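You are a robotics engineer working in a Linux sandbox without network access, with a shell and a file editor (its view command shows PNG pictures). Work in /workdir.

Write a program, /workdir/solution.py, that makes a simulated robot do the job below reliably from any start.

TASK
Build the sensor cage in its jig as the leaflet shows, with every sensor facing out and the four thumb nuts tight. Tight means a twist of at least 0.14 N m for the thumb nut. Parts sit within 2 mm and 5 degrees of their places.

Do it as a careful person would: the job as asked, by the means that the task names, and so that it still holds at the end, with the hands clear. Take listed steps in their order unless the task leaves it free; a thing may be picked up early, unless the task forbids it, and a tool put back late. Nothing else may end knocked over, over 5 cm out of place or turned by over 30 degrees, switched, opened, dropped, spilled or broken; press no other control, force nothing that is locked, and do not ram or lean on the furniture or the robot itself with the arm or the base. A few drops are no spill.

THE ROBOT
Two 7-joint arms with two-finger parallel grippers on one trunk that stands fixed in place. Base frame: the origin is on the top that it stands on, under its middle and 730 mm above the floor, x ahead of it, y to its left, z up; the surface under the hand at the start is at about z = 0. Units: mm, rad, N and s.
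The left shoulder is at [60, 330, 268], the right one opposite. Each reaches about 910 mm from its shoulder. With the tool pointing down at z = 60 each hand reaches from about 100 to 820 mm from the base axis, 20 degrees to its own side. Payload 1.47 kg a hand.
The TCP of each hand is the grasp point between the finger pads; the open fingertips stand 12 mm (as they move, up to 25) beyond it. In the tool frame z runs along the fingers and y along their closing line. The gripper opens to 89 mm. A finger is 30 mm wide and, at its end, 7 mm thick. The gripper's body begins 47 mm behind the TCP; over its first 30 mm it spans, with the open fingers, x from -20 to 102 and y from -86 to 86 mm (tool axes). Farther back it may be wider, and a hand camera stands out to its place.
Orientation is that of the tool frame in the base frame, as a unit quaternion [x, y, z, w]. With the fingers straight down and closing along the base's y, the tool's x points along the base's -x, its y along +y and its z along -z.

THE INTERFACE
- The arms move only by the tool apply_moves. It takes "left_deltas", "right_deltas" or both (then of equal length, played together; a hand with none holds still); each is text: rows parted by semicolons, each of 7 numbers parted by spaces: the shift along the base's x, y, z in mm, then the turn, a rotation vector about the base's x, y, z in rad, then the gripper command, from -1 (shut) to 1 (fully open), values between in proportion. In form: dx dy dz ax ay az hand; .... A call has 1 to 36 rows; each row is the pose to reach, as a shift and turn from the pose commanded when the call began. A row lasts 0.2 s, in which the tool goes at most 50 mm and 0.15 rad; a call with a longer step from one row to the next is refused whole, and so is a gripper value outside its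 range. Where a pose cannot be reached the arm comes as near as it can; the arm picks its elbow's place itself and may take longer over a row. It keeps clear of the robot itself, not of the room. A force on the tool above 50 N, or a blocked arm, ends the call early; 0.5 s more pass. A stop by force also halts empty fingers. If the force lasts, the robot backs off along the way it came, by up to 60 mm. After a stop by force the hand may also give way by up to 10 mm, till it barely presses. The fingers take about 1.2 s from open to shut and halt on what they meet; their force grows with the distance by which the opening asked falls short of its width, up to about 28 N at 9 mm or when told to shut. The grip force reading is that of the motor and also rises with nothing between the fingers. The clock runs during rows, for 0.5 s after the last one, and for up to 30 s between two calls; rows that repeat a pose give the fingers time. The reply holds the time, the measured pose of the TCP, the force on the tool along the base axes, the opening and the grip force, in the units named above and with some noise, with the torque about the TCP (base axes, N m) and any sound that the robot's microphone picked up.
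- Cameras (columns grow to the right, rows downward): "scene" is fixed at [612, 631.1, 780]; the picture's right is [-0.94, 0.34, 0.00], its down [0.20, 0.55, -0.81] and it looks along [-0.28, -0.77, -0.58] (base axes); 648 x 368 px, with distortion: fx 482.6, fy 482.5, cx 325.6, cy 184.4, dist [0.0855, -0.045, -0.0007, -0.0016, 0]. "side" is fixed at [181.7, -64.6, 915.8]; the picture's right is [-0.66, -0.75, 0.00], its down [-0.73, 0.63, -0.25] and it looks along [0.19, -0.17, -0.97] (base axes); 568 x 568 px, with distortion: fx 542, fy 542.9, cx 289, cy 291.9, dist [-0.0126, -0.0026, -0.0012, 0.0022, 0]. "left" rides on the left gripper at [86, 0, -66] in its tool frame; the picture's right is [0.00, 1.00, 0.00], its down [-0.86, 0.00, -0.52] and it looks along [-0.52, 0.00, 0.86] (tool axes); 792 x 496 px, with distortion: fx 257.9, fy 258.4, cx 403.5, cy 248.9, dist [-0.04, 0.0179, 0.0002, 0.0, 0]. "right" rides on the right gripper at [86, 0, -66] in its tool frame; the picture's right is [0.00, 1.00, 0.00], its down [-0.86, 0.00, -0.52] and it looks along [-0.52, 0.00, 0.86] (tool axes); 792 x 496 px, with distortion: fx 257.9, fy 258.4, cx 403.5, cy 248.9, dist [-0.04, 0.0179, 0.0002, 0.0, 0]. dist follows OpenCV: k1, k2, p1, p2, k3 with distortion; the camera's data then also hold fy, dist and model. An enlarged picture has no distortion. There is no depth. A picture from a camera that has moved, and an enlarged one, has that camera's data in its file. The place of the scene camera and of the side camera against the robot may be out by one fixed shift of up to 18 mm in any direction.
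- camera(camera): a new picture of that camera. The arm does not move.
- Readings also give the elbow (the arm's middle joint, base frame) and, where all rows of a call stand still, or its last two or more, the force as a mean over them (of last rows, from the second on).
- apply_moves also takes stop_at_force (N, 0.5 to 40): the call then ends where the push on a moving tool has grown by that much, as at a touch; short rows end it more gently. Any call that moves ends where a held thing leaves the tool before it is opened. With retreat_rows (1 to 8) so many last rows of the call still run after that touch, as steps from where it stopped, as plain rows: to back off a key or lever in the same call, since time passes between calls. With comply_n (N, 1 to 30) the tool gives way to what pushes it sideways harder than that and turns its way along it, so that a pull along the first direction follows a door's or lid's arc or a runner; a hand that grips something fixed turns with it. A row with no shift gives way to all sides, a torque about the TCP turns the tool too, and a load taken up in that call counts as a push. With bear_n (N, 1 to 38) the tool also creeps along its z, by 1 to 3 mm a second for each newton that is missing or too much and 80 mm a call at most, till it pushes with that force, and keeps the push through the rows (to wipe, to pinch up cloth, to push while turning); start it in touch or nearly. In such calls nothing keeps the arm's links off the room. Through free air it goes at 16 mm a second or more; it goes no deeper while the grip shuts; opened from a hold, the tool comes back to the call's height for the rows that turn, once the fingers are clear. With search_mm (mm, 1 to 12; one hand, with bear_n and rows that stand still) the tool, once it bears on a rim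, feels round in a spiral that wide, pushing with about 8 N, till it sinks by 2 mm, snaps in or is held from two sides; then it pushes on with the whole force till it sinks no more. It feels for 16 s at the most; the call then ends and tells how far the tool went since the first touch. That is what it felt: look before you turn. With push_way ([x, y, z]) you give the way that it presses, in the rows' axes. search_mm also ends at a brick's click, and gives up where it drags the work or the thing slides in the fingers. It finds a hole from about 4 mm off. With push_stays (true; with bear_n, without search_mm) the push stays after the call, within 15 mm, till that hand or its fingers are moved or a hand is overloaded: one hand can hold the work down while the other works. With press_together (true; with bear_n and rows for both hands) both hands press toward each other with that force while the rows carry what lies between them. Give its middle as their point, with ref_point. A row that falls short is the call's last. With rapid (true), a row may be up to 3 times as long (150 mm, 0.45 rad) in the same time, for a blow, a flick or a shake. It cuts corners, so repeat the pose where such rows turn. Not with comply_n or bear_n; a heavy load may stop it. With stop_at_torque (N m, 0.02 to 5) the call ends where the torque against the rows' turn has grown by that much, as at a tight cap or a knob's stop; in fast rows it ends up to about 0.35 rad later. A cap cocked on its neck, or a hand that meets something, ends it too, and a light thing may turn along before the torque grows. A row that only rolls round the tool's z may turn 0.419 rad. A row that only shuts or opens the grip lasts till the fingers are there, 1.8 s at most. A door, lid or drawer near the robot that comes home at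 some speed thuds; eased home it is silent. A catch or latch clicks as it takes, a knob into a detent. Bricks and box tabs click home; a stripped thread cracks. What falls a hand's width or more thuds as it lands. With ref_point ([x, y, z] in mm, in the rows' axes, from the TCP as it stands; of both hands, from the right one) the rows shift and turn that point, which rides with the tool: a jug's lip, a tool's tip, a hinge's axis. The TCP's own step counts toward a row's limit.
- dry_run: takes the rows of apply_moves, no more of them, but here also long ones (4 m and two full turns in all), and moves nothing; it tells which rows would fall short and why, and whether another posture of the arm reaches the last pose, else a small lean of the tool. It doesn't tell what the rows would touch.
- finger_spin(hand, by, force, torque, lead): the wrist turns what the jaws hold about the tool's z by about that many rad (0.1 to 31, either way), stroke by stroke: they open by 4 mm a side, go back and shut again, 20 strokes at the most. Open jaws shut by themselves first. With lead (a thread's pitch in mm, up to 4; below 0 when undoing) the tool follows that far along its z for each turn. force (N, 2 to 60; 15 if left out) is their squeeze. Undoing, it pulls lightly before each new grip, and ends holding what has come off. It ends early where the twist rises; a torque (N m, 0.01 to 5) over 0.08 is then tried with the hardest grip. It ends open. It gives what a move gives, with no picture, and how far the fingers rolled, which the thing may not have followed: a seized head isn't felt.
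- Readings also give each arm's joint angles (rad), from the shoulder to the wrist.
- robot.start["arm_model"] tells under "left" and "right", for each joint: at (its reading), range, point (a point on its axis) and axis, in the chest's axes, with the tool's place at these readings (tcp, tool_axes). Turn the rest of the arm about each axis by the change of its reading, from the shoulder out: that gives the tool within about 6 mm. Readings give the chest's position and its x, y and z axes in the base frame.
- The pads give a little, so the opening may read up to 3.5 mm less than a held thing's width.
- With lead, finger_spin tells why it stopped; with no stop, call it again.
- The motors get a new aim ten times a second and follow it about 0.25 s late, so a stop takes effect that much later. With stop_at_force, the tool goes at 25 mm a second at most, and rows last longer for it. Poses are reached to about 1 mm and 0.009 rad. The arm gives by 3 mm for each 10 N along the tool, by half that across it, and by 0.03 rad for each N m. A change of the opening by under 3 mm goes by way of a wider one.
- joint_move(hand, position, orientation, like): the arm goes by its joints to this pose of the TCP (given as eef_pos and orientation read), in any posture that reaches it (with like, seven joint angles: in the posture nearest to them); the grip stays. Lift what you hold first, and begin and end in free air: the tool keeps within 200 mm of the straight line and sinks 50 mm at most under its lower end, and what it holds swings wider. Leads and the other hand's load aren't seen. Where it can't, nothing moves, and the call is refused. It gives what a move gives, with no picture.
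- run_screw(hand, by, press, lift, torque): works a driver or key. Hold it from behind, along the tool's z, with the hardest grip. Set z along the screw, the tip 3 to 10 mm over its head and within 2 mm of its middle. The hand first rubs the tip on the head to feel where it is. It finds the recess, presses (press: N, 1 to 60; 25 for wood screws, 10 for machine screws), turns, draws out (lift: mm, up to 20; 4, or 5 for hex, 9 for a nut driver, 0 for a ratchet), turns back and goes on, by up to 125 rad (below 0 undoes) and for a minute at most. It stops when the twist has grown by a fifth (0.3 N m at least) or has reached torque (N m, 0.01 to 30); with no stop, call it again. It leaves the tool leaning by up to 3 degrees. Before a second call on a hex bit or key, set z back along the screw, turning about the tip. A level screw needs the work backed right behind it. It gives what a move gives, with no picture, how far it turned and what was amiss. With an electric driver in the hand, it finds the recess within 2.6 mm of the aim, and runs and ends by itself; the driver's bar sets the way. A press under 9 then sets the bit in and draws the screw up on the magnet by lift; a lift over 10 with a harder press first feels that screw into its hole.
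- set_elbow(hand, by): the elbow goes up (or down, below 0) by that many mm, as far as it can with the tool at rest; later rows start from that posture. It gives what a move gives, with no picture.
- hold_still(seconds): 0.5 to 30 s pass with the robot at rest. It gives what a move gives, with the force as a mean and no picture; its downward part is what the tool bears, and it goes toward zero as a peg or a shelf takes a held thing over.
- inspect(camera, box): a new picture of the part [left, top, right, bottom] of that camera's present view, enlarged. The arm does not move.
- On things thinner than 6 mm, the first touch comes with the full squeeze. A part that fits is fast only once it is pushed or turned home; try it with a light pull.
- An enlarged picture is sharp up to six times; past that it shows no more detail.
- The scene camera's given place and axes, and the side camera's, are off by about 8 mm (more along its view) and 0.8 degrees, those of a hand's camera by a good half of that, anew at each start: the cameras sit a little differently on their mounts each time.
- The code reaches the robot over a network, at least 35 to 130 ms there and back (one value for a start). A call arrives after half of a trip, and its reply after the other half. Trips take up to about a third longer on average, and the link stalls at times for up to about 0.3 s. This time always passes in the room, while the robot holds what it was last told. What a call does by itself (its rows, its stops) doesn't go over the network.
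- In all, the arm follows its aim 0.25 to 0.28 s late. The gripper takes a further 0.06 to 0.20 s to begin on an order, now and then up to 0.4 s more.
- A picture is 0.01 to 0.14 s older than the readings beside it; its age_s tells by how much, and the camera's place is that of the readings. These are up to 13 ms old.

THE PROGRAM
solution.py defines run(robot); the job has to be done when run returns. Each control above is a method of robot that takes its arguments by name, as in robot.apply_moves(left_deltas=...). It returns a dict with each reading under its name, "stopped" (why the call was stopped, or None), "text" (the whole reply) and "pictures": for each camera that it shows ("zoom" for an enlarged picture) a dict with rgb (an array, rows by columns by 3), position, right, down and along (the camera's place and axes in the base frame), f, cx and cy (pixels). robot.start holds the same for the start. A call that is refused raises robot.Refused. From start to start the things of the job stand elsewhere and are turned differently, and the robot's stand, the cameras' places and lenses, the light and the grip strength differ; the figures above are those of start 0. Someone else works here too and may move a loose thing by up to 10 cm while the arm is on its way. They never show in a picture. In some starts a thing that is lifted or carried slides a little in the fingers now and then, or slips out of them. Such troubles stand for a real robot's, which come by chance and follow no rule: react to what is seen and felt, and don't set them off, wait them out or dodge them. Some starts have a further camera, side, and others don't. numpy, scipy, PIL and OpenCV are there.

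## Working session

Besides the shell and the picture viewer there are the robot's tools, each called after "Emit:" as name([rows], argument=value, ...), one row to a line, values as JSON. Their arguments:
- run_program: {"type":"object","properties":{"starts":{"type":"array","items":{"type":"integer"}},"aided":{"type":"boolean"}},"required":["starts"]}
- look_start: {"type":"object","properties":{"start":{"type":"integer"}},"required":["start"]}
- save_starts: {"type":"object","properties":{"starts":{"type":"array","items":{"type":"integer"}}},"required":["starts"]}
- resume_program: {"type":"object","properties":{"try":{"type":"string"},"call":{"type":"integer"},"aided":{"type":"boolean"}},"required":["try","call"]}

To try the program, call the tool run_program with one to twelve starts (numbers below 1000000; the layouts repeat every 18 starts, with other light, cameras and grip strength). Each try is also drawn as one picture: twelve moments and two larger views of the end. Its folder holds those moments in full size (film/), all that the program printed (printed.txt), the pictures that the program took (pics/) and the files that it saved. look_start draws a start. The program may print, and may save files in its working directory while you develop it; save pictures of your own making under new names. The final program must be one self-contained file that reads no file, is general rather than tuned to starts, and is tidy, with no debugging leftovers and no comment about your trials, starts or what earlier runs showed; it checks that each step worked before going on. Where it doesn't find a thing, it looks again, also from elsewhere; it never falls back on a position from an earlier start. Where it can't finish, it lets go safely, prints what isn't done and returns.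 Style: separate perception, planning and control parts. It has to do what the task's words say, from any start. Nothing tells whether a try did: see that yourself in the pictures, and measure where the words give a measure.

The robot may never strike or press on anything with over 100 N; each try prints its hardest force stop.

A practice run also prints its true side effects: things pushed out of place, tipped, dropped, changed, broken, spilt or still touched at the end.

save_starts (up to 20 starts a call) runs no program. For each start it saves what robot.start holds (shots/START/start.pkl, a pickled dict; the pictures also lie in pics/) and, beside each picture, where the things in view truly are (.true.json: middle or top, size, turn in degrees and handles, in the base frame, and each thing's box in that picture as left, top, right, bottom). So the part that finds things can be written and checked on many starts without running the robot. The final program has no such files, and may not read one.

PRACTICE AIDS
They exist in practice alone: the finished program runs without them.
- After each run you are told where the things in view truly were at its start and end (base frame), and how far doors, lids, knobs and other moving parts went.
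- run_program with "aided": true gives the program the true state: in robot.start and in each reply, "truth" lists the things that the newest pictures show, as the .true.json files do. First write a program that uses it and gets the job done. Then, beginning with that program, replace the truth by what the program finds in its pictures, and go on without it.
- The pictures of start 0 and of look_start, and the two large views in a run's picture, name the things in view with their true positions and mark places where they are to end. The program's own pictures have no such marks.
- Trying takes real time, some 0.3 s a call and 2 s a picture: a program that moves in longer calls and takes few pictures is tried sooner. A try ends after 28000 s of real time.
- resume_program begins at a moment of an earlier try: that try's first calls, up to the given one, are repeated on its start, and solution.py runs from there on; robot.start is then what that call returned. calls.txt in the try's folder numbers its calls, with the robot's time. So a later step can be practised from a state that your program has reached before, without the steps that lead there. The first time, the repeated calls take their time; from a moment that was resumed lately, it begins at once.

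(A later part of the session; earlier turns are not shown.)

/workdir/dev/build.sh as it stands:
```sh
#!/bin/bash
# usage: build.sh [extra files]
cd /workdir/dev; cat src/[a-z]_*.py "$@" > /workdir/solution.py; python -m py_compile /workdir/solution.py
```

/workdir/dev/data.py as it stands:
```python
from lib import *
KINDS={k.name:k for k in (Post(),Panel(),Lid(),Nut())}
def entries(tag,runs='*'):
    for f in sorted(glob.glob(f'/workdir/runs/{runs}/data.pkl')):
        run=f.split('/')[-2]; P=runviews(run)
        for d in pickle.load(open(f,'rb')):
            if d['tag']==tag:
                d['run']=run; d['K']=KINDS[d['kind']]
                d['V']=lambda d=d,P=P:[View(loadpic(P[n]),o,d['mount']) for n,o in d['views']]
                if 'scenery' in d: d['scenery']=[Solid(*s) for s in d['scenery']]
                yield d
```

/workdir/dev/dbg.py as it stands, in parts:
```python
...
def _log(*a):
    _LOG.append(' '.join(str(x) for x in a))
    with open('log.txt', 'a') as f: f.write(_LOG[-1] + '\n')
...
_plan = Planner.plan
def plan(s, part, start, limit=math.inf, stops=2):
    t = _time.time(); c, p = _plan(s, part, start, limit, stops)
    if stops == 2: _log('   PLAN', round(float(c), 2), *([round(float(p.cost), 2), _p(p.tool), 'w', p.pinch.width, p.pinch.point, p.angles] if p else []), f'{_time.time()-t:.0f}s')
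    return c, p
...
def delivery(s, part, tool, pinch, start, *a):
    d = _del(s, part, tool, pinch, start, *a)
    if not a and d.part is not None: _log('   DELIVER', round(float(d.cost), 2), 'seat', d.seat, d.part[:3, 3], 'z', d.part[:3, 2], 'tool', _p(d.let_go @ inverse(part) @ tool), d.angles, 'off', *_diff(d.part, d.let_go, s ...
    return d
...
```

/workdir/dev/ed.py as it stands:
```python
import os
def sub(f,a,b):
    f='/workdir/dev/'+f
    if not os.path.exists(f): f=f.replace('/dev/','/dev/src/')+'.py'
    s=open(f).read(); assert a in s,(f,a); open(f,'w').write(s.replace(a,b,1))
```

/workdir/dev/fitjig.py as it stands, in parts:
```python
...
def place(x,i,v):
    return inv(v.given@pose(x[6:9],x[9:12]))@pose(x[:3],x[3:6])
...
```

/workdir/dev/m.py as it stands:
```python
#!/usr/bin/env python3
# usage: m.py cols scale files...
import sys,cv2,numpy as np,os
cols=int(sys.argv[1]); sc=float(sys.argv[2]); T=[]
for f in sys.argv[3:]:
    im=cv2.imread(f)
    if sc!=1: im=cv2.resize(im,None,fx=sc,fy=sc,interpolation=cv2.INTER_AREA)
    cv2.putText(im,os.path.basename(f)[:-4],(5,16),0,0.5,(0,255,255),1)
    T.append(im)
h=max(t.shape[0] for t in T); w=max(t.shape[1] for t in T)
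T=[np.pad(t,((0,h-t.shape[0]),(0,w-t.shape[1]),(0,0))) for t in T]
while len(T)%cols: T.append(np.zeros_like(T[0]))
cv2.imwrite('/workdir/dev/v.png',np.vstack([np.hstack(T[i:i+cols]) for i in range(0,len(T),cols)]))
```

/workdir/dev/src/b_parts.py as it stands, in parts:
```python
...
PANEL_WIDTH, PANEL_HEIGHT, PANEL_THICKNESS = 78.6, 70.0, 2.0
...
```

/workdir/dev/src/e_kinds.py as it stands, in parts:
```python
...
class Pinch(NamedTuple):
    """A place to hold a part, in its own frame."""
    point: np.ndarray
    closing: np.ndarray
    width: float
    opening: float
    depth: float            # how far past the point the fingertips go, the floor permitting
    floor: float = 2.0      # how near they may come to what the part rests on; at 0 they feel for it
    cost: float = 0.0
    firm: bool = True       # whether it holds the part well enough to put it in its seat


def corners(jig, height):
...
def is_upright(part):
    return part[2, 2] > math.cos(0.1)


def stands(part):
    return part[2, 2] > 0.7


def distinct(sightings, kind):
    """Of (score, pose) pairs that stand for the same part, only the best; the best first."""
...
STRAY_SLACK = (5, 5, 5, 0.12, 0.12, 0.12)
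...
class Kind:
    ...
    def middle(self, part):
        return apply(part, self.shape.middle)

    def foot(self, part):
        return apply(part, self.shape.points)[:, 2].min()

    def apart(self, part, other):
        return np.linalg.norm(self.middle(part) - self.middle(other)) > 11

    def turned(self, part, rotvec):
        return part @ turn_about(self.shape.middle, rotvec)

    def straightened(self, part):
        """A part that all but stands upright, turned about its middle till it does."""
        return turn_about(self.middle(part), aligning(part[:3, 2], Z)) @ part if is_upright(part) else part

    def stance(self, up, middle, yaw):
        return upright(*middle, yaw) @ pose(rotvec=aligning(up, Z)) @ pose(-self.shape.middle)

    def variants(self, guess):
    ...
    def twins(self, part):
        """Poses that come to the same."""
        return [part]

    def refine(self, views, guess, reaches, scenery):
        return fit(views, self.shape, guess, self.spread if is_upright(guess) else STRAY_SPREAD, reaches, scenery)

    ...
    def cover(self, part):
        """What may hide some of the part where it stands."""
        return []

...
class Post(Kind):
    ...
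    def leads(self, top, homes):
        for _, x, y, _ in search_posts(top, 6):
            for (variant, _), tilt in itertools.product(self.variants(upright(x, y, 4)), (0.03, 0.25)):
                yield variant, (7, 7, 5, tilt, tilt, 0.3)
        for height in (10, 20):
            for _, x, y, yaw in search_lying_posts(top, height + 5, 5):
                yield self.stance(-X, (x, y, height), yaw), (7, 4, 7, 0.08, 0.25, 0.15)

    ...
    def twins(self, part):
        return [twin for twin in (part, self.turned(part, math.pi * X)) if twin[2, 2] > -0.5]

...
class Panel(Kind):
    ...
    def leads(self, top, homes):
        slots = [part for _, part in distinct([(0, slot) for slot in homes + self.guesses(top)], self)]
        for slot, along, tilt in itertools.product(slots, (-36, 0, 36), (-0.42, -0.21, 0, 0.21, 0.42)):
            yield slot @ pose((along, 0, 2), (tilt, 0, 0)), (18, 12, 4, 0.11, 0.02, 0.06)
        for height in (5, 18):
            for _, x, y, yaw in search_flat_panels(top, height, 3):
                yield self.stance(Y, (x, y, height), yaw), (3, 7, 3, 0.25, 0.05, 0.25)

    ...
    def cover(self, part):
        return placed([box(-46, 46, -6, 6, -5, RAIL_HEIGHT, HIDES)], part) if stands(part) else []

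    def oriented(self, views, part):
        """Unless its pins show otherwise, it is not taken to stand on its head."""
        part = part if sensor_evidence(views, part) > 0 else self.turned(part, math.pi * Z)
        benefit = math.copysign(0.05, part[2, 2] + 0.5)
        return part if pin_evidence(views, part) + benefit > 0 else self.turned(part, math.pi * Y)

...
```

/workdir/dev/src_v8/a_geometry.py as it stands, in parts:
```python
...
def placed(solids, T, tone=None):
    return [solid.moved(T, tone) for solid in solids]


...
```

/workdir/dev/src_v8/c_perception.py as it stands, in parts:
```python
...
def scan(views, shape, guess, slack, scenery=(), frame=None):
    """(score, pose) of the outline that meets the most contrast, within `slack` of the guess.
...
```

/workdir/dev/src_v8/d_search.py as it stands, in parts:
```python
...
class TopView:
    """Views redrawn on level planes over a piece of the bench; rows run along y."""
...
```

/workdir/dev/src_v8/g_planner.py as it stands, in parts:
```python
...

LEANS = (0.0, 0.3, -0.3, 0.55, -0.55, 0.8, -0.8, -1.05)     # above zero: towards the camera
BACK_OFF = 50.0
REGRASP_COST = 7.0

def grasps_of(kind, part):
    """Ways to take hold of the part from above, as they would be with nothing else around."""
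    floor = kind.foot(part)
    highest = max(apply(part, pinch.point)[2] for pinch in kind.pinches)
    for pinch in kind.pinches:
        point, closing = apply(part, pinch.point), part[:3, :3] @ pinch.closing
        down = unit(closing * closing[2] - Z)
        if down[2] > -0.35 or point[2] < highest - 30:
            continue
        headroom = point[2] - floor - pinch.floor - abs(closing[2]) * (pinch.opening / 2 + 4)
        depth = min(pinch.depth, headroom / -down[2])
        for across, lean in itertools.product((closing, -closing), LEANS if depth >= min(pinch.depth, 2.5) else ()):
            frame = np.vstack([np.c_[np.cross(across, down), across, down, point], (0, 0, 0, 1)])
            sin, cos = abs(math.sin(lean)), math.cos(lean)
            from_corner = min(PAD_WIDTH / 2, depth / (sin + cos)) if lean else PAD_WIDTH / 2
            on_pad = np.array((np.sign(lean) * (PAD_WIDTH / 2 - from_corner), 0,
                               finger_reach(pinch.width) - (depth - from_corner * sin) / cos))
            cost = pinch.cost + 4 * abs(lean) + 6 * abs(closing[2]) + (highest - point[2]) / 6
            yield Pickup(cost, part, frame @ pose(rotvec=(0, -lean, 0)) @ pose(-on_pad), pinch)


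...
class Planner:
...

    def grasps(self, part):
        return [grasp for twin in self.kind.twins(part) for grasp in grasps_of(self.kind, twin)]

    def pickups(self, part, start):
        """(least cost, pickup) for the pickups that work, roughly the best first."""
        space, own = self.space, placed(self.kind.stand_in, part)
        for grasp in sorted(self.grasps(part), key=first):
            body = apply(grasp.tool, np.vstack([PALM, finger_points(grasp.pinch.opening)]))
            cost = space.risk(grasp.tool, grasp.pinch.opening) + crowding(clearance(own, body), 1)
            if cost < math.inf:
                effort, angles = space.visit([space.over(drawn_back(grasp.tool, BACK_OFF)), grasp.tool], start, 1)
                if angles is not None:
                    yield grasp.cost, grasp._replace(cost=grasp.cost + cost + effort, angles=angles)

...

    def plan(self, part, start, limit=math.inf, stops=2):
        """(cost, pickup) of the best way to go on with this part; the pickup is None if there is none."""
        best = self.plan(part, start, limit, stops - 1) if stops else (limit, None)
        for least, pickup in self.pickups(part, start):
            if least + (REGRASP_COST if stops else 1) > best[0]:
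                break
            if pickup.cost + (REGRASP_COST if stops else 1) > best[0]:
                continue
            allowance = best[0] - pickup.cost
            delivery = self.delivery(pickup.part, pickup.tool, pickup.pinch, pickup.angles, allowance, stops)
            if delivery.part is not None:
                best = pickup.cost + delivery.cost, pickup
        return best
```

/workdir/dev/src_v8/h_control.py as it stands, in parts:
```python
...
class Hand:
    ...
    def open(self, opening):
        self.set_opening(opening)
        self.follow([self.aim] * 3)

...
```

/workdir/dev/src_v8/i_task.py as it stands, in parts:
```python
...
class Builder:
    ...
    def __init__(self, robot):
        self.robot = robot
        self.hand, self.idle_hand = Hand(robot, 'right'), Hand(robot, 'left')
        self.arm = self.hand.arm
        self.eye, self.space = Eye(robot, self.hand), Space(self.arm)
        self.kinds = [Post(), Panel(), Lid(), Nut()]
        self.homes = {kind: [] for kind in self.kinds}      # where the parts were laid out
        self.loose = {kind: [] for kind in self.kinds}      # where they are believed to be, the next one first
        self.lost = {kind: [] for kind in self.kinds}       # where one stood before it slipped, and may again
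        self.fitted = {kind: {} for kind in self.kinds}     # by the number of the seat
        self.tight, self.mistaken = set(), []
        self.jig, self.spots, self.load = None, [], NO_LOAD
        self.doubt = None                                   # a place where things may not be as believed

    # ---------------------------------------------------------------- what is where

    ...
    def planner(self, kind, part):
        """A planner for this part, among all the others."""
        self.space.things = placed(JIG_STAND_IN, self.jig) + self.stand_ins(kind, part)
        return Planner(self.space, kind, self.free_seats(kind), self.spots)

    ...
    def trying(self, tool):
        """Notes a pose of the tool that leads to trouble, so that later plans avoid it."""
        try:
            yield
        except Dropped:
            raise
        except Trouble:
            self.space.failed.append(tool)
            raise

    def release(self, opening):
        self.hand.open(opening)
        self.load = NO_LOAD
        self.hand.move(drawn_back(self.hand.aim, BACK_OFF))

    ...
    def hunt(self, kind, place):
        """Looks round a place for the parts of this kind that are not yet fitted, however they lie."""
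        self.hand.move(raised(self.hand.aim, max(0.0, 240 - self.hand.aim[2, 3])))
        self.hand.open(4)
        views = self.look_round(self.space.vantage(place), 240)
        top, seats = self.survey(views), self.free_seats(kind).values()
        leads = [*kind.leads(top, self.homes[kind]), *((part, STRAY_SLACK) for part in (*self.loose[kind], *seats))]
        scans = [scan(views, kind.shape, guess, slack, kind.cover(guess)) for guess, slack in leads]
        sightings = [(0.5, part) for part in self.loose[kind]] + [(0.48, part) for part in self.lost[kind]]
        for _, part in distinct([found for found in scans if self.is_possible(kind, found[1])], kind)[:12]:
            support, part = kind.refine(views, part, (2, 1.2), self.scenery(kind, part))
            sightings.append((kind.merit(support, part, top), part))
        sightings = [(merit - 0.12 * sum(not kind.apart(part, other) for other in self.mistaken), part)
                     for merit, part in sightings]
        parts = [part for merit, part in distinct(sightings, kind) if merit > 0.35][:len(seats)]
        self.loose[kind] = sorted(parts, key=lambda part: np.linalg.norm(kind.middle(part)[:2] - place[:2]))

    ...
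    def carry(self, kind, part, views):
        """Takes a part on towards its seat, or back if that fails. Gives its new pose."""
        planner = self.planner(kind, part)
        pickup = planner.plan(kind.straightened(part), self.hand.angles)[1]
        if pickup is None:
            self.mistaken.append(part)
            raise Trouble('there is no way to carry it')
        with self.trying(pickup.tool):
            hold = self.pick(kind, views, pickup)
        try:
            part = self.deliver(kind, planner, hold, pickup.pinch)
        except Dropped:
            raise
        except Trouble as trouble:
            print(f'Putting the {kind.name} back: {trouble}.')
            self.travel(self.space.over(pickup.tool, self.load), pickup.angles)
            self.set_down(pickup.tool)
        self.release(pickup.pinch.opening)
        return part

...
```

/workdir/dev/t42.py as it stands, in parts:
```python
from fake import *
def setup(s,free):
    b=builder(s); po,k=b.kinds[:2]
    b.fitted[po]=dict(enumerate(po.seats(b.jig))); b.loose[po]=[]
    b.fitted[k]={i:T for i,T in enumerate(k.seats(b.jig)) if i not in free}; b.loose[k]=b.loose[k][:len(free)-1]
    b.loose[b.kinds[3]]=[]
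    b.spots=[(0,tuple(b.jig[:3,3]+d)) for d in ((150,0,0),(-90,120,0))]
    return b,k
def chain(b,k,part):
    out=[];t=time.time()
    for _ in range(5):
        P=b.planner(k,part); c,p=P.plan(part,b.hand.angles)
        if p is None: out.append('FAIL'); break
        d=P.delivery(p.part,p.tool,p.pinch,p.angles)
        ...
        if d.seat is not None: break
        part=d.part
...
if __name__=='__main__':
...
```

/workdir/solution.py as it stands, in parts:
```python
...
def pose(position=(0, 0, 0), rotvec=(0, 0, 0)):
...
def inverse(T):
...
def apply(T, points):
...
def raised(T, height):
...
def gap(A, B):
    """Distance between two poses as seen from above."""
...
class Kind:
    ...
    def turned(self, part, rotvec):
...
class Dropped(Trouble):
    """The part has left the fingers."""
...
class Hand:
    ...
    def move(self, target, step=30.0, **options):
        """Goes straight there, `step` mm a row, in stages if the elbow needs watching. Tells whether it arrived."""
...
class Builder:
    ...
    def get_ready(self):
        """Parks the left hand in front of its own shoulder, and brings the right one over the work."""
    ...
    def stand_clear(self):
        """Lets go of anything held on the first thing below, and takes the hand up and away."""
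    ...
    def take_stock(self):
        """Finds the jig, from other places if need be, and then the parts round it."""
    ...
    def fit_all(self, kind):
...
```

Emit:
run_program(starts=[201,206,209,211])

```text
start 201: the program ran to its end; ended at 1060 s after 558 calls; force stops 0; side effects: none; picture: runs/036_start201/film.png
truly, at the start (base frame, mm): corner post middle [358.0, 49.0, 46.0], turned -90.0 degrees; sensor panel middle [305.0, -405.0, 41.0], turned -64.0 degrees; corner post middle [358.0, 1.0, 46.0], turned -90.0 degrees; sensor panel middle [337.0, -389.0, 41.0], turned -64.0 degrees; corner post middle [410.0, 49.0, 46.0], turned -90.0 degrees; sensor panel middle [369.0, -373.0, 41.0], turned -64.0 degrees; corner post middle [410.0, 1.0, 46.0], turned -90.0 degrees; sensor panel middle [402.0, -358.0, 41.0], turned -64.0 degrees; slip ring panel middle [478.0, -172.0, 17.0], turned -158.0 degrees; thumb nut middle [181.0, -30.0, 6.0], turned -53.0 degrees; thumb nut middle [217.0, -150.0, 6.0], turned -177.0 degrees; thumb nut middle [258.0, 1.0, 14.0], turned 171.0 degrees; thumb nut middle [476.0, 51.0, 6.0], turned -92.0 degrees; tape measure middle [516.0, -435.0, 33.0], turned -170.0 degrees; panel rack middle [356.0, -380.0, 10.0], turned -64.0 degrees; insulating tape middle [616.0, -430.0, 10.0], turned 110.0 degrees
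truly, at the end (base frame, mm): corner post middle [380.0, -106.0, 48.0], turned -90.0 degrees; sensor panel middle [335.0, -104.0, 50.0], turned 0.0 degrees; corner post middle [292.0, -194.0, 48.0], turned -90.0 degrees; sensor panel middle [382.0, -150.0, 50.0], turned -90.0 degrees; corner post middle [291.0, -106.0, 48.0], turned -90.0 degrees; sensor panel middle [335.0, -196.0, 50.0], turned -180.0 degrees; corner post middle [380.0, -194.0, 48.0], turned -92.0 degrees; sensor panel middle [289.0, -150.0, 50.0], turned 90.0 degrees; slip ring panel middle [478.0, -172.0, 17.0], turned -158.0 degrees; thumb nut middle [181.0, -30.0, 6.0], turned -53.0 degrees; thumb nut middle [217.0, -150.0, 6.0], turned -177.0 degrees; thumb nut middle [258.0, 1.0, 14.0], turned 171.0 degrees; thumb nut middle [476.0, 51.0, 6.0], turned -92.0 degrees; cage base middle [336.0, -150.0, 52.0], turned -90.0 degrees; voltage regulator middle [341.0, 242.0, 20.0], turned 0.0 degrees; gyro module middle [407.0, 242.0, 15.0], turned -90.0 degrees
A sensor panel slipped out of the fingers.
real 1075 s; cpu 166 troubles 1 blocked 0

start 206: the program ran to its end; ended at 986 s after 502 calls; force stops 0; side effects: none; picture: runs/036_start206/film.png
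truly, at the start (base frame, mm): corner post middle [420.0, -146.0, 46.0], turned -97.0 degrees; sensor panel middle [327.0, -563.0, 41.0], turned -83.0 degrees; corner post middle [414.0, -194.0, 46.0], turned -97.0 degrees; sensor panel middle [362.0, -558.0, 41.0], turned -83.0 degrees; corner post middle [471.0, -152.0, 46.0], turned -97.0 degrees; sensor panel middle [398.0, -554.0, 41.0], turned -83.0 degrees; corner post middle [466.0, -200.0, 46.0], turned -97.0 degrees; sensor panel middle [434.0, -549.0, 41.0], turned -83.0 degrees; slip ring panel middle [167.0, -468.0, 17.0], turned -167.0 degrees; thumb nut middle [474.0, -303.0, 6.0], turned 66.0 degrees; thumb nut middle [214.0, -350.0, 6.0], turned -106.0 degrees; thumb nut middle [227.0, -208.0, 6.0], turned 157.0 degrees; thumb nut middle [472.0, -258.0, 6.0], turned -152.0 degrees; motor driver module middle [407.0, -12.0, 21.0], turned 0.0 degrees; gyro module middle [407.0, 42.0, 15.0], turned -90.0 degrees; purple blade fuse middle [341.0, -12.0, 19.0], turned -90.0 degrees
truly, at the end (base frame, mm): corner post middle [380.0, -394.0, 48.0], turned 179.0 degrees; sensor panel middle [336.0, -303.0, 50.0], turned 0.0 degrees; corner post middle [292.0, -394.0, 48.0], turned -90.0 degrees; sensor panel middle [383.0, -350.0, 50.0], turned -90.0 degrees; corner post middle [380.0, -306.0, 48.0], turned -91.0 degrees; sensor panel middle [336.0, -396.0, 50.0], turned 180.0 degrees; corner post middle [292.0, -306.0, 48.0], turned -89.0 degrees; sensor panel middle [290.0, -350.0, 50.0], turned 90.0 degrees; slip ring panel middle [167.0, -468.0, 17.0], turned -167.0 degrees; thumb nut middle [474.0, -303.0, 6.0], turned 66.0 degrees; thumb nut middle [214.0, -350.0, 6.0], turned -106.0 degrees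; thumb nut middle [227.0, -208.0, 6.0], turned 157.0 degrees; thumb nut middle [472.0, -258.0, 6.0], turned -152.0 degrees; cage base middle [336.0, -350.0, 52.0], turned -90.0 degrees; red blade fuse middle [368.0, 378.0, 19.0], turned 0.0 degrees; radio controller middle [423.0, 405.0, 17.0], turned -90.0 degrees
real 1021 s; cpu 147 troubles 0 blocked 0

start 209: the program ran to its end; ended at 1073 s after 514 calls; force stops 0; side effects: none; picture: runs/036_start209/film.png
truly, at the start (base frame, mm): corner post middle [204.0, -104.0, 46.0], turned -67.0 degrees; sensor panel middle [282.0, -508.0, 41.0], turned -86.0 degrees; corner post middle [223.0, -149.0, 46.0], turned -67.0 degrees; sensor panel middle [318.0, -506.0, 41.0], turned -86.0 degrees; corner post middle [252.0, -84.0, 46.0], turned -67.0 degrees; sensor panel middle [354.0, -504.0, 41.0], turned -86.0 degrees; corner post middle [270.0, -129.0, 46.0], turned -67.0 degrees; sensor panel middle [390.0, -501.0, 41.0], turned -86.0 degrees; slip ring panel middle [99.0, -449.0, 17.0], turned 178.0 degrees; thumb nut middle [349.0, -144.0, 6.0], turned 98.0 degrees; thumb nut middle [388.0, -57.0, 6.0], turned -18.0 degrees; thumb nut middle [398.0, -263.0, 6.0], turned -64.0 degrees; thumb nut middle [364.0, -416.0, 6.0], turned 121.0 degrees; motor driver module middle [357.0, 38.0, 21.0], turned 0.0 degrees; insulating tape middle [586.0, -20.0, 10.0], turned 165.0 degrees; gyro module middle [357.0, 92.0, 15.0], turned -90.0 degrees
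truly, at the end (base frame, mm): corner post middle [330.0, -344.0, 48.0], turned -92.0 degrees; sensor panel middle [286.0, -254.0, 50.0], turned 0.0 degrees; corner post middle [331.0, -256.0, 48.0], turned -90.0 degrees; sensor panel middle [333.0, -300.0, 50.0], turned -90.0 degrees; corner post middle [242.0, -256.0, 48.0], turned -90.0 degrees; sensor panel middle [286.0, -346.0, 50.0], turned -180.0 degrees; corner post middle [242.0, -344.0, 48.0], turned -90.0 degrees; sensor panel middle [240.0, -300.0, 50.0], turned 90.0 degrees; slip ring panel middle [99.0, -449.0, 17.0], turned 178.0 degrees; thumb nut middle [349.0, -144.0, 6.0], turned 98.0 degrees; thumb nut middle [388.0, -57.0, 6.0], turned -18.0 degrees; thumb nut middle [398.0, -263.0, 6.0], turned -64.0 degrees; thumb nut middle [364.0, -416.0, 6.0], turned 121.0 degrees; cage base middle [286.0, -300.0, 52.0], turned -90.0 degrees; cage leaflet middle [602.0, -293.0, 133.0], turned -87.0 degrees; panel rack middle [338.0, -506.0, 10.0], turned -86.0 degrees
real 1093 s; cpu 166 troubles 0 blocked 0

start 211: the program ran to its end; ended at 873 s after 434 calls; force stops 0; side effects: none; picture: runs/036_start211/film.png
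truly, at the start (base frame, mm): corner post middle [220.0, -168.0, 46.0], turned -71.0 degrees; sensor panel middle [333.0, -472.0, 41.0], turned -96.0 degrees; corner post middle [235.0, -214.0, 46.0], turned -71.0 degrees; sensor panel middle [368.0, -476.0, 41.0], turned -96.0 degrees; corner post middle [269.0, -152.0, 46.0], turned -71.0 degrees; sensor panel middle [404.0, -480.0, 41.0], turned -96.0 degrees; corner post middle [284.0, -197.0, 46.0], turned -71.0 degrees; sensor panel middle [440.0, -483.0, 41.0], turned -96.0 degrees; slip ring panel middle [6.0, -526.0, 17.0], turned -130.0 degrees; thumb nut middle [366.0, -350.0, 6.0], turned -20.0 degrees; thumb nut middle [31.0, -238.0, 6.0], turned -100.0 degrees; thumb nut middle [427.0, -223.0, 6.0], turned 168.0 degrees; thumb nut middle [362.0, -188.0, 6.0], turned -126.0 degrees; motor driver module middle [307.0, -12.0, 21.0], turned 0.0 degrees; gyro module middle [307.0, 42.0, 15.0], turned -90.0 degrees; purple blade fuse middle [241.0, -12.0, 19.0], turned -90.0 degrees
truly, at the end (base frame, mm): corner post middle [280.0, -394.0, 48.0], turned -90.0 degrees; sensor panel middle [341.0, -472.0, 41.0], turned -95.0 degrees; corner post middle [280.0, -306.0, 48.0], turned -88.0 degrees; sensor panel middle [376.0, -475.0, 41.0], turned -95.0 degrees; corner post middle [192.0, -305.0, 48.0], turned -90.0 degrees; sensor panel middle [383.0, -467.0, 40.0], turned -95.0 degrees; corner post middle [192.0, -394.0, 48.0], turned -90.0 degrees; sensor panel middle [189.0, -349.0, 50.0], turned 90.0 degrees; slip ring panel middle [6.0, -526.0, 17.0], turned -130.0 degrees; thumb nut middle [366.0, -350.0, 6.0], turned -20.0 degrees; thumb nut middle [31.0, -238.0, 6.0], turned -100.0 degrees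; thumb nut middle [427.0, -223.0, 6.0], turned 168.0 degrees; thumb nut middle [362.0, -188.0, 6.0], turned -126.0 degrees; panel rack middle [398.0, -477.0, 10.0], turned -95.0 degrees; cage base middle [236.0, -350.0, 52.0], turned -90.0 degrees; tape measure middle [416.0, -635.0, 33.0], turned -170.0 degrees
A sensor panel slipped out of the fingers.
Trouble with a sensor panel: the fingers did not shut on it.
Trouble with a sensor panel: the fingers did not shut on it.
Trouble with a sensor panel: the fingers did not shut on it.
Trouble with a sensor panel: the fingers did not shut on it.
Trouble with a sensor panel: the fingers did not get there.
Trouble with a sensor panel: it is no longer there.
Trouble with a sensor panel: the fingers did not shut on it.
raceback (most recent call last):
  File "solution.py", line 2234, in run
    try: _run(_Spy(robot))
         ~~~~^^^^^^^^^^^^^
  File "solution.py", line 2249, in _x
    for k in b.kinds[:2]: b.fit_all(k)
                          ~~~~~~~~~^^^
  File "solution.py", line 2073, in fit_all
    raise Trouble(f'a {kind.name} could not be fitted')
<run_path>.Trouble: a sensor panel could not be fitted

real 985 s; cpu 269 troubles 9 blocked 0
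```

```bash
cd /workdir; grep -h PINS runs/036_start*/log.txt | awk '{printf "%s(%s,%s) ", $2,$4,$6}' | fold -w 200 | head -14; echo; grep -n "TROUBLE\|HUNTED\|DELIVER\|PLAN\|LOCATE" runs/036_start211/log.txt | sed -n '/slipped/,$p' | cut -c1-200 | head -60
```

```text
0.148(1.0,-0.04) -0.099(1.0,0.0) -0.0(0.0,-1.0) 0.279(1.0,0.0) 0.07(1.0,-0.03) 0.056(1.0,-0.03) -0.111(1.0,0.01) -0.0(0.0,-1.0) 0.104(1.0,0.0) 0.063(1.0,-0.03) -0.103(1.0,0.0) 0.294(-0.01,1.0) 0.333(0
.94,0.34) 0.243(1.0,0.0) 0.091(1.0,0.0) -0.207(1.0,0.0) -0.0(0.0,-1.0) 0.244(1.0,0.0) 0.248(1.0,-0.03) -0.066(1.0,0.0) -0.0(0.01,-1.0) 0.25(1.0,0.0) 0.259(1.0,-0.04) -0.066(1.0,-0.0) -0.0(0.01,-1.0) 0
.052(1.0,-0.0) 0.256(1.0,-0.04) -0.085(1.0,0.0) 0.297(0.01,1.0) 0.239(0.92,0.38) 0.173(1.0,0.01) 0.2(1.0,-0.0) -0.227(1.0,-0.0) -0.0(0.0,-1.0) 0.265(1.0,0.0) 0.226(1.0,-0.03) -0.111(1.0,0.0) -0.0(0.01
,-1.0) 0.177(1.0,-0.0) 0.187(1.0,-0.03) -0.077(1.0,0.01) -0.0(0.0,-1.0) 0.122(1.0,0.01) 0.156(1.0,-0.03) -0.113(1.0,0.0) 0.303(-0.01,1.0) 0.258(0.95,0.3) 0.195(1.0,-0.0) 0.201(1.0,-0.03) -0.207(1.0,-0
.0) -0.0(-0.0,-1.0) 0.255(1.0,0.0) 0.011(1.0,-0.01) -0.081(1.0,-0.0) -0.0(0.01,-1.0) 0.17(1.0,-0.0) 0.148(1.0,-0.03) 0.008(0.97,-0.22) 0.001(0.97,-0.24) 0.074(0.98,-0.21) 0.031(0.98,-0.2) 0.0(0.98,0.2
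) 0.001(0.97,-0.24) 0.016(0.98,-0.2) 
328:   TROUBLE deliver>travel it slipped out of the fingers
355:   HUNTED sensor panel [ 371.8 -430.2  221.5] [(array([ 379., -468.,   41.]), array([-0.2,  0. ,  1. ])), (array([ 334., -473.,   40.]), array([-0., -0.,  1.])), (array([ 405., -480.,   41.]), arr
361:   LOCATE 36 sensor panel [259, 261] [ 378.7  -468.55   41.11] yaw 87.2 z [-0.22  0.01  0.97] moved [-0.21 -0.19 -0.11] [ 0.05 -0.44  0.04] sup 0.69
364:   PLAN 4.42 2.05 [ 369.17 -468.08   82.43] yaw -92.8 up [-12.87   0.63] w 2.0 [ 0.   0.  61.5] [-0.4  -0.58 -0.09  2.8   0.07  0.71  1.1 ] 0s
373:   TROUBLE pick the fingers did not shut on it
402:   HUNTED sensor panel [ 378.91 -468.35   41.22] [(array([ 379., -469.,   41.]), array([-0.2,  0. ,  1. ])), (array([ 405., -480.,   41.]), array([-0.,  0.,  1.])), (array([ 338., -474.,   40.]), 
408:   LOCATE 38 sensor panel [285, 287] [ 380.   -469.55   38.58] yaw 85.7 z [-0.23  0.02  0.97] moved [ 1.3  -1.01 -2.52] [-0.15 -0.63 -1.52] sup 0.49
411:   PLAN 7.93 5.18 [ 368.99 -471.78   83.19] yaw 81.5 up [-11.59  17.85] w 2.0 [ 0.   0.  61.5] [-0.6  -0.7   0.35  2.89 -0.03  0.62 -1.73] 0s
420:   TROUBLE pick the fingers did not shut on it
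449:   HUNTED sensor panel [ 378.7  -468.55   41.11] [(array([ 380., -470.,   39.]), array([-0.2,  0. ,  1. ])), (array([ 405., -480.,   41.]), array([-0.,  0.,  1.])), (array([ 338., -474.,   38.]), 
456:   LOCATE 40 sensor panel [311, 314] [ 381.38 -469.21   36.62] yaw 85.6 z [-0.21  0.02  0.98] moved [ 1.38  0.34 -1.96] [ 0.27  1.25 -0.02] sup 0.60
459:   PLAN 8.97 5.62 [ 371.82 -465.39   81.46] yaw 89.4 up [-12.97 -15.99] w 2.0 [ 0.   0.  61.5] [-0.32 -0.42 -0.34  2.64  0.29  0.91 -2.34] 0s
468:   TROUBLE pick the fingers did not shut on it
497:   HUNTED sensor panel [ 380.   -469.55   38.58] [(array([ 386., -469.,   37.]), array([-0.2,  0. ,  1. ])), (array([ 376., -477.,   46.]), array([-0.,  0.,  1.])), (array([ 341., -474.,   39.]), 
503:   LOCATE 42 sensor panel [338, 340] [ 383.19 -468.66   40.64] yaw 85.5 z [-0.2   0.02  0.98] moved [-2.52  0.29  3.92] [-0.62  1.04  0.07] sup 0.76
506:   PLAN 12.08 7.5 [ 374.69 -461.34   85.87] yaw 74.1 up [-4.6  41.59] w 2.0 [ 0.   0.  61.5] [ 0.04 -0.42  0.15  2.72 -0.88  1.1  -0.71] 0s
515:   TROUBLE pick the fingers did not shut on it
544:   HUNTED sensor panel [ 385.71 -468.95   36.72] [(array([ 385., -469.,   38.]), array([-0.2,  0. ,  1. ])), (array([ 376., -476.,   47.]), array([-0.,  0.,  1.])), (array([ 342., -474.,   40.]), 
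551:   LOCATE 44 sensor panel [364, 367] [ 384.63 -468.68   37.93] yaw 85.7 z [-0.2   0.    0.98] moved [ 0.04 -0.13  0.09] [ 0.31 -1.54  0.32] sup 0.98
554:   PLAN 14.11 10.93 [ 380.48 -468.79   69.42] yaw -4.3 up [-0.06 -0.76] w 78.6 [ 0.  0. 56.] [-0.46 -0.32  0.04  2.56  0.03  0.91 -0.37] 0s
563:   TROUBLE pick>approach the fingers did not get there
590:   HUNTED sensor panel [ 384.58 -468.55   37.84] [(array([ 385., -469.,   38.]), array([-0.2,  0. ,  1. ])), (array([ 376., -475.,   47.]), array([-0., -0.,  1.])), (array([ 342., -473.,   39.]), 
596:   LOCATE 46 sensor panel [389, 391] [ 384.46 -467.11   38.44] yaw -94.8 z [-0.24  0.03  0.97] moved [-0.17  1.57  0.51] [-1.46 -2.44 -0.5 ] sup 0.64
599:   PLAN 14.53 11.0 [ 373.38 -464.38   83.99] yaw -103.0 up [-9.26 30.8 ] w 2.0 [ 0.   0.  61.5] [-0.57 -0.69  0.54  2.88 -0.35  0.67  1.88] 0s
604:   TROUBLE pick>approach it is no longer there
631:   HUNTED sensor panel [ 384.63 -468.68   37.93] [(array([ 384., -467.,   42.]), array([-0.2,  0. ,  1. ])), (array([ 376., -475.,   47.]), array([-0.,  0.,  1.])), (array([ 343., -473.,   39.]), 
637:   LOCATE 47 sensor panel [410, 412] [ 383.87 -467.56   40.89] yaw 85.0 z [-0.2   0.01  0.98] moved [-0.21 -0.39 -1.15] [0.27 0.56 0.41] sup 0.84
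640:   PLAN 15.17 11.56 [ 374.36 -468.4    86.85] yaw -88.1 up [-12.4  -28.96] w 2.0 [ 0.   0.  61.5] [-0.82 -0.18  0.    2.44  0.57  1.2   0.48] 0s
649:   TROUBLE pick the fingers did not shut on it
678:   HUNTED sensor panel [ 384.08 -467.17   42.03] [(array([ 386., -468.,   37.]), array([-0.2,  0. ,  1. ])), (array([ 378., -475.,   46.]), array([-0.,  0.,  1.])), (array([ 344., -473.,   42.]), 
679:   TROUBLE  a sensor panel could not be fitted
```

```bash
cd /workdir; sed -n 365,376p runs/036_start211/log.txt | cut -c1-190; sed -n 555,563p runs/036_start211/log.txt | cut -c1-190; cd dev; python m.py 1 0.8 ../runs/036_start211/fit036.jpg ../runs/036_start211/fit044.jpg
```

```text
262 495s joint pick>approach>travel  [ 358.2 -467.3  169.7] F [ 0.6 -0.9  0.5] T [ 0.01 -0.01  0.02] w 4.0 0.1 el -288 [-0.39 -0.58 -0.09  2.8   0.07  0.71  1.1 ]  
263 498s apply pick>approach {'stop_at_force': 8} [ 358.  -468.2  130.9] F [-0.1  1.   0.3] T [-0.01 -0.02 -0.02] w 16.1 0.1 el -300   
264 inspect pick>approach
   FIT  [264] moved [-0.03 -0.06 -0.05] [0.17 0.11 0.06] sup 0.95
   FIT 37 [259, 261, 264] moved [-0.01  0.    0.01] [0.02 0.05 0.01] sup 0.72
265 499s apply pick>approach  [ 359.9 -467.5  121.1] F [-0.4 -0.5  0. ] T [-0.02  0.01 -0.02] w 16.1 0.1 el -305   
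266 501s apply pick>approach {'stop_at_force': 6} [ 369.4 -467.6   82.7] F [ 0.6  0.7 -0.6] T [0.   0.01 0.01] w 16.1 0.0 el -325   
267 507s apply pick  [ 369.2 -467.6   82.4] F [-0.37  0.3  -0.3 ] T [ 0.04  0.26 -0.01] w 6.1 23.4 el -327   
   TROUBLE pick the fingers did not shut on it
268 509s apply pick>release  [ 369.2 -467.5   82.4] F [ 0.    0.17 -0.13] T [-0.01  0.   -0.01] w 15.6 0.1 el -325   
269 510s apply pick>release  [ 357.5 -468.2  130.3] F [-0.2  0.  -0.1] T [ 0.02 -0.01 -0.01] w 15.6 0.0 el -301   
270 512s apply hunt>hunt  [ 359.3 -466.5  241.5] F [-0.1 -0.3 -0.1] T [0.03 0.   0.  ] w 15.6 0.1 el -273   
368 741s joint pick>approach>travel  [ 380.8 -469.3  165.7] F [ 0.9 -0.1  0.5] T [-0.03  0.04  0.  ] w 3.7 0.0 el -307 [-0.47 -0.32  0.05  2.56  0.04  0.91 -0.37]  
369 743s apply pick>approach {'stop_at_force': 8} [ 380.9 -469.   119.4] F [-0.2 -0.3 -0.6] T [ 0.03 -0.02  0.  ] w 87.0 0.0 el -318   
370 inspect pick>approach
   FIT  [370] moved [0.17 0.23 0.87] [-0.98 -0.03  0.97] sup 0.71
   FIT 45 [364, 367, 370] moved [-0.02  0.01  0.41] [-0.7  -0.   -0.09] sup 0.76
371 744s apply pick>approach  [ 380.7 -467.6  109.8] F [ 0.9 -1.1  0.3] T [-0.01 -0.02  0.03] w 87.0 0.0 el -326   
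372 747s apply pick>approach {'stop_at_force': 6} [ 381.9 -469.    86.6] F [-0.4 -0.5  0.8] T [-0.06  0.03 -0.02] w 87.4 1.2 el -332  stopped in row 8 (right hand): the force on the tool cha
373 748s apply pick>approach  [ 379.5 -467.8  118.3] F [-0.2  0.5 -0.8] T [0.   0.   0.02] w 87.0 0.0 el -320   
   TROUBLE pick>approach the fingers did not get there
```

View /workdir/dev/v.png

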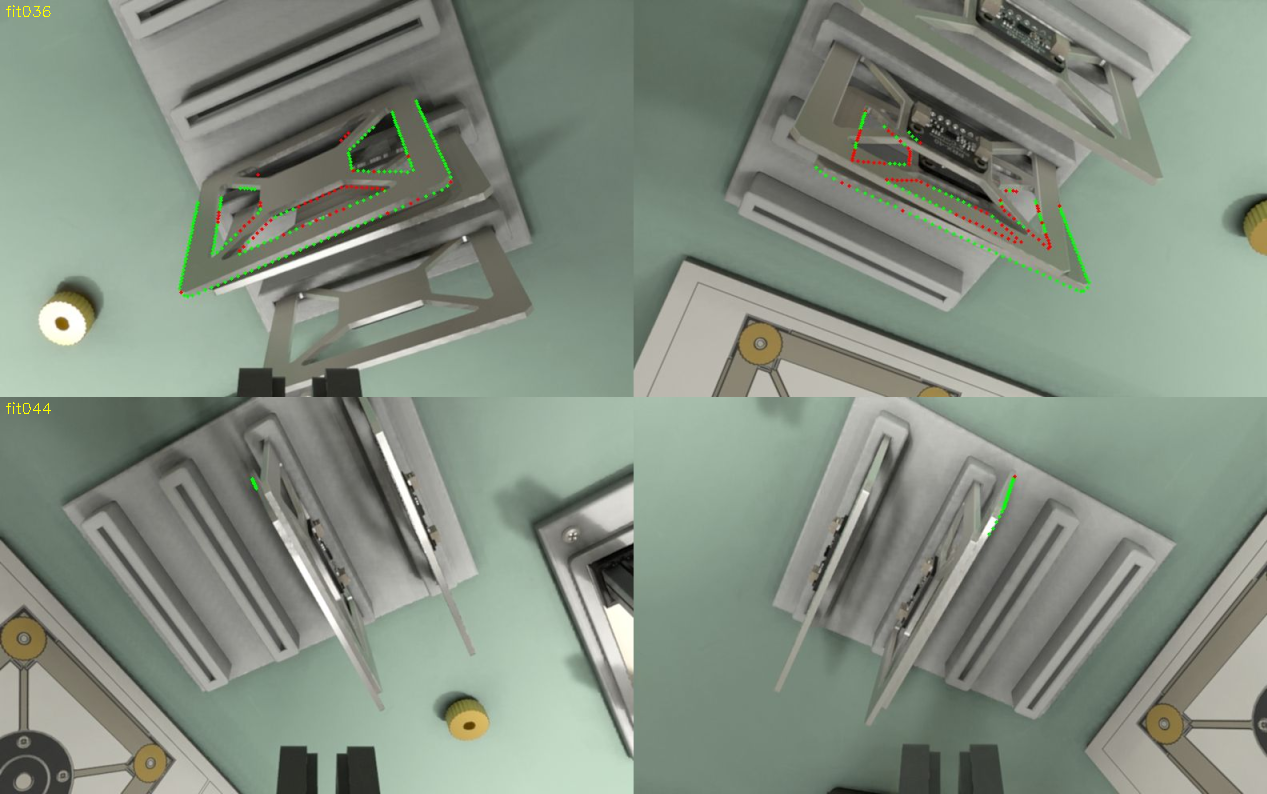

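```bash
cd /workdir/dev; export OMP_NUM_THREADS=1; rm -rf src_v9; cp -r src src_v9; cat > /tmp/e4.py <<'E'
from ed import sub
sub('e_kinds', 'math.copysign(0.05, part[2, 2] + 0.5)', 'math.copysign(0.035, part[2, 2] + 0.5)')
sub('e_kinds', '''    firm: bool = True       # whether it holds the part well enough to put it in its seat
''', '''    firm: bool = True       # whether it holds the part well enough to put it in its seat
    leans: tuple = (0.0, 0.3, -0.3, 0.55, -0.55, 0.8, -0.8, -1.05)      # of the hand; above zero: towards the camera
''')
sub('g_planner', '''LEANS = (0.0, 0.3, -0.3, 0.55, -0.55, 0.8, -0.8, -1.05)     # above zero: towards the camera
''', '')
sub('g_planner', '''def grasps_of(kind, part):''', '''def grasps_of(kind, part, pinches):''')
sub('g_planner', '''for pinch in kind.pinches)
    for pinch in kind.pinches:''', '''for pinch in pinches)
    for pinch in pinches:''')
sub('g_planner', '''        for across, lean in itertools.product((closing, -closing), LEANS if depth >= min(pinch.depth, 2.5) else ()):
''', '''        if depth < min(pinch.depth, 2.5):
            continue
        for across, lean in itertools.product((closing, -closing), pinch.leans):
''')
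sub('g_planner', '''    def grasps(self, part):
        return [grasp for twin in self.kind.twins(part) for grasp in grasps_of(self.kind, twin)]

    def pickups(self, part, start):''', '''    def grasps(self, part, pinches=()):
        kind = self.kind
        return [grasp for twin in kind.twins(part) for grasp in grasps_of(kind, twin, pinches or kind.pinches)]

    def pickups(self, part, start, pinches=()):''')
sub('g_planner', 'sorted(self.grasps(part), key=first)', 'sorted(self.grasps(part, pinches), key=first)')
sub('g_planner', '''    def plan(self, part, start, limit=math.inf, stops=2):''', '''    def plan(self, part, start, limit=math.inf, stops=2, pinches=()):''')
sub('g_planner', '''self.plan(part, start, limit, stops - 1) if stops else (limit, None)
        for least, pickup in self.pickups(part, start):''', '''self.plan(part, start, limit, stops - 1, pinches) if stops else (limit, None)
        for least, pickup in self.pickups(part, start, pinches):''')
sub('e_kinds', '''    def refine(self, views, guess, reaches, scenery):
''', '''    def parting_pinches(self, part):
        """Other places to hold a part, for when the fingers have caught its neighbour along with it."""
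        return []

    def refine(self, views, guess, reaches, scenery):
''')
sub('e_kinds', '''    def foot(self, part):
        return min(super().foot(part)''', '''    def apart(self, part, other):
        """One may lean on another."""
        shift, slant = self.middle(part) - self.middle(other), np.cross(part[:3, 1], other[:3, 1])
        return np.linalg.norm(shift) > (4 if abs(slant @ part[:3, 0]) > 0.12 else 11)

    def parting_pinches(self, part):
        """By its side edges, with the pads shifted away from what it leans on."""
        shifts = (12, 8.5) if stands(part) and abs(part[2, 1]) > 0.07 else ()
        return [Pinch(np.array((0, math.copysign(shift, part[2, 1]), 33)), X, PANEL_WIDTH, 87, 10,
                      cost=12 - shift, firm=False, leans=(0.0,)) for shift in shifts]

    def foot(self, part):
        return min(super().foot(part)''')
sub('i_task', '''        self.doubt = None                                   # a place where things may not be as believed
''', '''        self.doubt = None                                   # a place where things may not be as believed
        self.caught_more = False                            # whether the last grip was wider than its part
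''')
sub('i_task', '''        except Trouble:
            self.release(pinch.opening)
            raise
''', '''        except Trouble:
            self.caught_more = hand.opening > pinch.width + 1
            self.release(pinch.opening)
            raise
''')
sub('i_task', '''        pickup = planner.plan(kind.straightened(part), self.hand.angles)[1]
''', '''        pinches, self.caught_more = kind.parting_pinches(part) if self.caught_more else (), False
        pickup = planner.plan(kind.straightened(part), self.hand.angles, pinches=pinches)[1]
''')
sub('i_task', '''        """Looks round a place for the parts of this kind that are not yet fitted, however they lie."""
''', '''        """Looks round a place for the parts of this kind that are not yet fitted, however they lie."""
        def mistakes(part):
            return sum(not kind.apart(part, other) for other in self.mistaken)

        def rank(part):
            """Near ones come first, and a leaning one before what it may lean on."""
            return np.linalg.norm(kind.middle(part)[:2] - place[:2]) + 25 * is_upright(part) + 60 * mistakes(part)

''')
sub('i_task', '''        sightings = [(merit - 0.12 * sum(not kind.apart(part, other) for other in self.mistaken), part)
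                     for merit, part in sightings]
''', '''        sightings = [(merit - 0.12 * mistakes(part), part) for merit, part in sightings]
''')
sub('i_task', '''sorted(parts, key=lambda part: np.linalg.norm(kind.middle(part)[:2] - place[:2]))''', '''sorted(parts, key=rank)''')
s=open('dbg.py').read()
s=s.replace("def plan(s, part, start, limit=math.inf, stops=2):","def plan(s, part, start, limit=math.inf, stops=2, pinches=()):").replace("_plan(s, part, start, limit, stops)","_plan(s, part, start, limit, stops, pinches)")
open('dbg.py','w').write(s)
E
PYTHONPATH=. python /tmp/e4.py; cat > t43.py <<'E'
from data import *
K=KINDS['sensor panel']
for d in [d for d in entries('hunt',sys.argv[1]) if d['kind']==K.name][:int(sys.argv[2])]:
    V=d['V'](); jig=d['jig']; t=time.time()
    top=TopView(V, jig[:2,3]-(380,340), jig[:2,3]+(250,380), 2.0)
    scans=[scan(V,K.shape,g,s,K.cover(g)) for g,s in [*K.leads(top,d['homes']),*((p,STRAY_SLACK) for p in d['loose'])]]
    out=[]
    for sc,p in distinct(scans,K)[:12]:
        sce=[s for o in d['loose'] if K.apart(p,o) for s in placed(K.stand_in,o)]+K.cover(p)
        out.append(K.refine(V,p,(2,1.2),sce))
    print(d['run'],d['place'].round(),f'{time.time()-t:.0f}s',[K.middle(p).round() for p in d['loose']],*[f'{s:.2f} {K.middle(p).round()} {p[:3,2]}' for s,p in distinct(out,K)[:6]],sep='\n   ',flush=True)
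E
timeout 570 python t43.py '036*' 4
```

```text
036_start201
   [ 371. -373.  153.]
   23s
   [array([ 340., -388.,   41.]), array([ 307., -404.,   41.])]
   0.59 [ 338. -389.   40.] [-0.05 -0.04  1.  ]
   0.54 [ 307. -405.   39.] [0.04 0.03 1.  ]
   0.52 [ 371. -373.   42.] [-0.04  0.01  1.  ]
   0.41 [ 342. -403.   40.] [0.01 0.04 1.  ]
   0.35 [ 314. -391.   38.] [0.44 0.23 0.87]
   0.35 [ 318. -385.   39.] [0.31 0.17 0.94]
036_start211
   [ 372. -430.  222.]
   22s
   [array([ 372., -476.,   41.]), array([ 336., -473.,   41.])]
   0.63 [ 379. -468.   41.] [-0.22  0.01  0.98]
   0.56 [ 334. -473.   40.] [-0.04 -0.    1.  ]
   0.47 [ 373. -474.   43.] [-0.07  0.11  0.99]
   0.45 [ 325. -485.   38.] [ 0.1  -0.02  0.99]
   0.44 [ 341. -475.   38.] [-0.24  0.01  0.97]
   0.41 [ 335. -457.   43.] [-0.04 -0.    1.  ]
036_start211
   [ 379. -468.   41.]
   22s
   [array([ 379., -469.,   41.]), array([ 334., -473.,   40.]), array([ 405., -480.,   41.])]
   0.55 [ 338. -474.   40.] [0.   0.01 1.  ]
   0.48 [ 380. -469.   40.] [-0.25  0.01  0.97]
   0.46 [ 369. -475.   40.] [ 0.14 -0.03  0.99]
   0.46 [ 373. -461.   41.] [ 0.04 -0.02  1.  ]
   0.37 [ 342. -481.   38.] [-0.12  0.    0.99]
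   0.34 [ 336. -490.   44.] [0.01 0.03 1.  ]
036_start211
   [ 379. -469.   41.]
   22s
   [array([ 380., -470.,   39.]), array([ 405., -480.,   41.]), array([ 338., -474.,   40.])]
   0.57 [ 338. -474.   38.] [0. 0. 1.]
   0.43 [ 380. -470.   38.] [-0.14  0.07  0.99]
   0.40 [ 381. -459.   46.] [-0.23  0.03  0.97]
   0.40 [ 372. -468.   41.] [0.07 0.01 1.  ]
   0.30 [ 347. -474.   35.] [-0.25  0.03  0.97]
   0.29 [ 410. -462.   39.] [-0.03  0.01  1.  ]
```

```bash
cd /workdir/dev; cat > x14.py <<'E'


_deliver = Builder.deliver; _STAGED = set()
def _deliver2(s, kind, planner, hold, pinch):
    n = len(s.fitted[kind]); part = s.hand.pose @ hold
    others = [p for p in s.loose[kind][1:] if is_upright(p) and gap(p, part) > 20]
    if not isinstance(kind, Panel) or n in _STAGED or not others or pinch.width > 3 or gap(part, s.jig) < 90:
        return _deliver(s, kind, planner, hold, pinch)
    _STAGED.add(n); rng = np.random.default_rng(int(abs(part[0, 3]) * 100))
    other = min(others, key=lambda p: gap(p, part)); side = np.sign(apply(inverse(other), part[:3, 3])[1])
    goal = other @ pose((rng.uniform(-12, 12), side * rng.uniform(11, 20), 20), (side * 0.09, 0, 0))
    if goal[:3, 1] @ part[:3, 1] < 0: goal = kind.turned(goal, math.pi * Z)
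    tool = goal @ inverse(hold); _log('   STAGED', kind.middle(goal))
    s.hand.move(raised(tool, s.hand.aim[2, 3] - tool[2, 3])); s.hand.move(tool, 15, stop_at_force=8); s.hand.open(10); s.hand.move(raised(tool, 60))
    raise Dropped('staged')
Builder.deliver = _deliver2
def _x(robot):
    b = Builder(robot); b.get_ready(); b.take_stock()
    for k in b.kinds[:2]: b.fit_all(k)
    b.stand_clear()
_run = _x
E
./build.sh dbg.py x14.py && grep -c "parting_pinches" ../solution.py; export OMP_NUM_THREADS=1; timeout 500 python - <<'E'
from t42 import *
for s in (13,3,10):
    b,k=setup(s,[0,1,2]); other=b.loose[k][1]; side=-np.sign(apply(inverse(other),b.loose[k][0][:3,3])[1])
    part=other@pose((9,side*17,0),(side*.22,0,0)); t=time.time()
    P=b.planner(k,part); c,p=P.plan(part,b.hand.angles,pinches=k.parting_pinches(part))
    print(s,c,p and (p.cost,p.pinch.point,p.tool[:3,3],P.delivery(p.part,p.tool,p.pinch,p.angles).part[:3,2]),time.time()-t)
E
```

```text
3
13 40.29490427918655 (np.float64(2.4177432910426333), array([ 0., 12., 33.]), array([ 388.45, -487.2 ,   46.72]), array([0., 1., 0.])) 1.9585130214691162
3 37.73431694217497 (np.float64(4.544262041238387), array([ 0., 12., 33.]), array([ 360.28, -387.66,   46.72]), array([0.71, 0.71, 0.  ])) 1.8340117931365967
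10 36.15304991974115 (np.float64(2.9783827196887587), array([ 0., 12., 33.]), array([ 469.83, -542.48,   46.72]), array([0., 1., 0.])) 2.078857898712158
```

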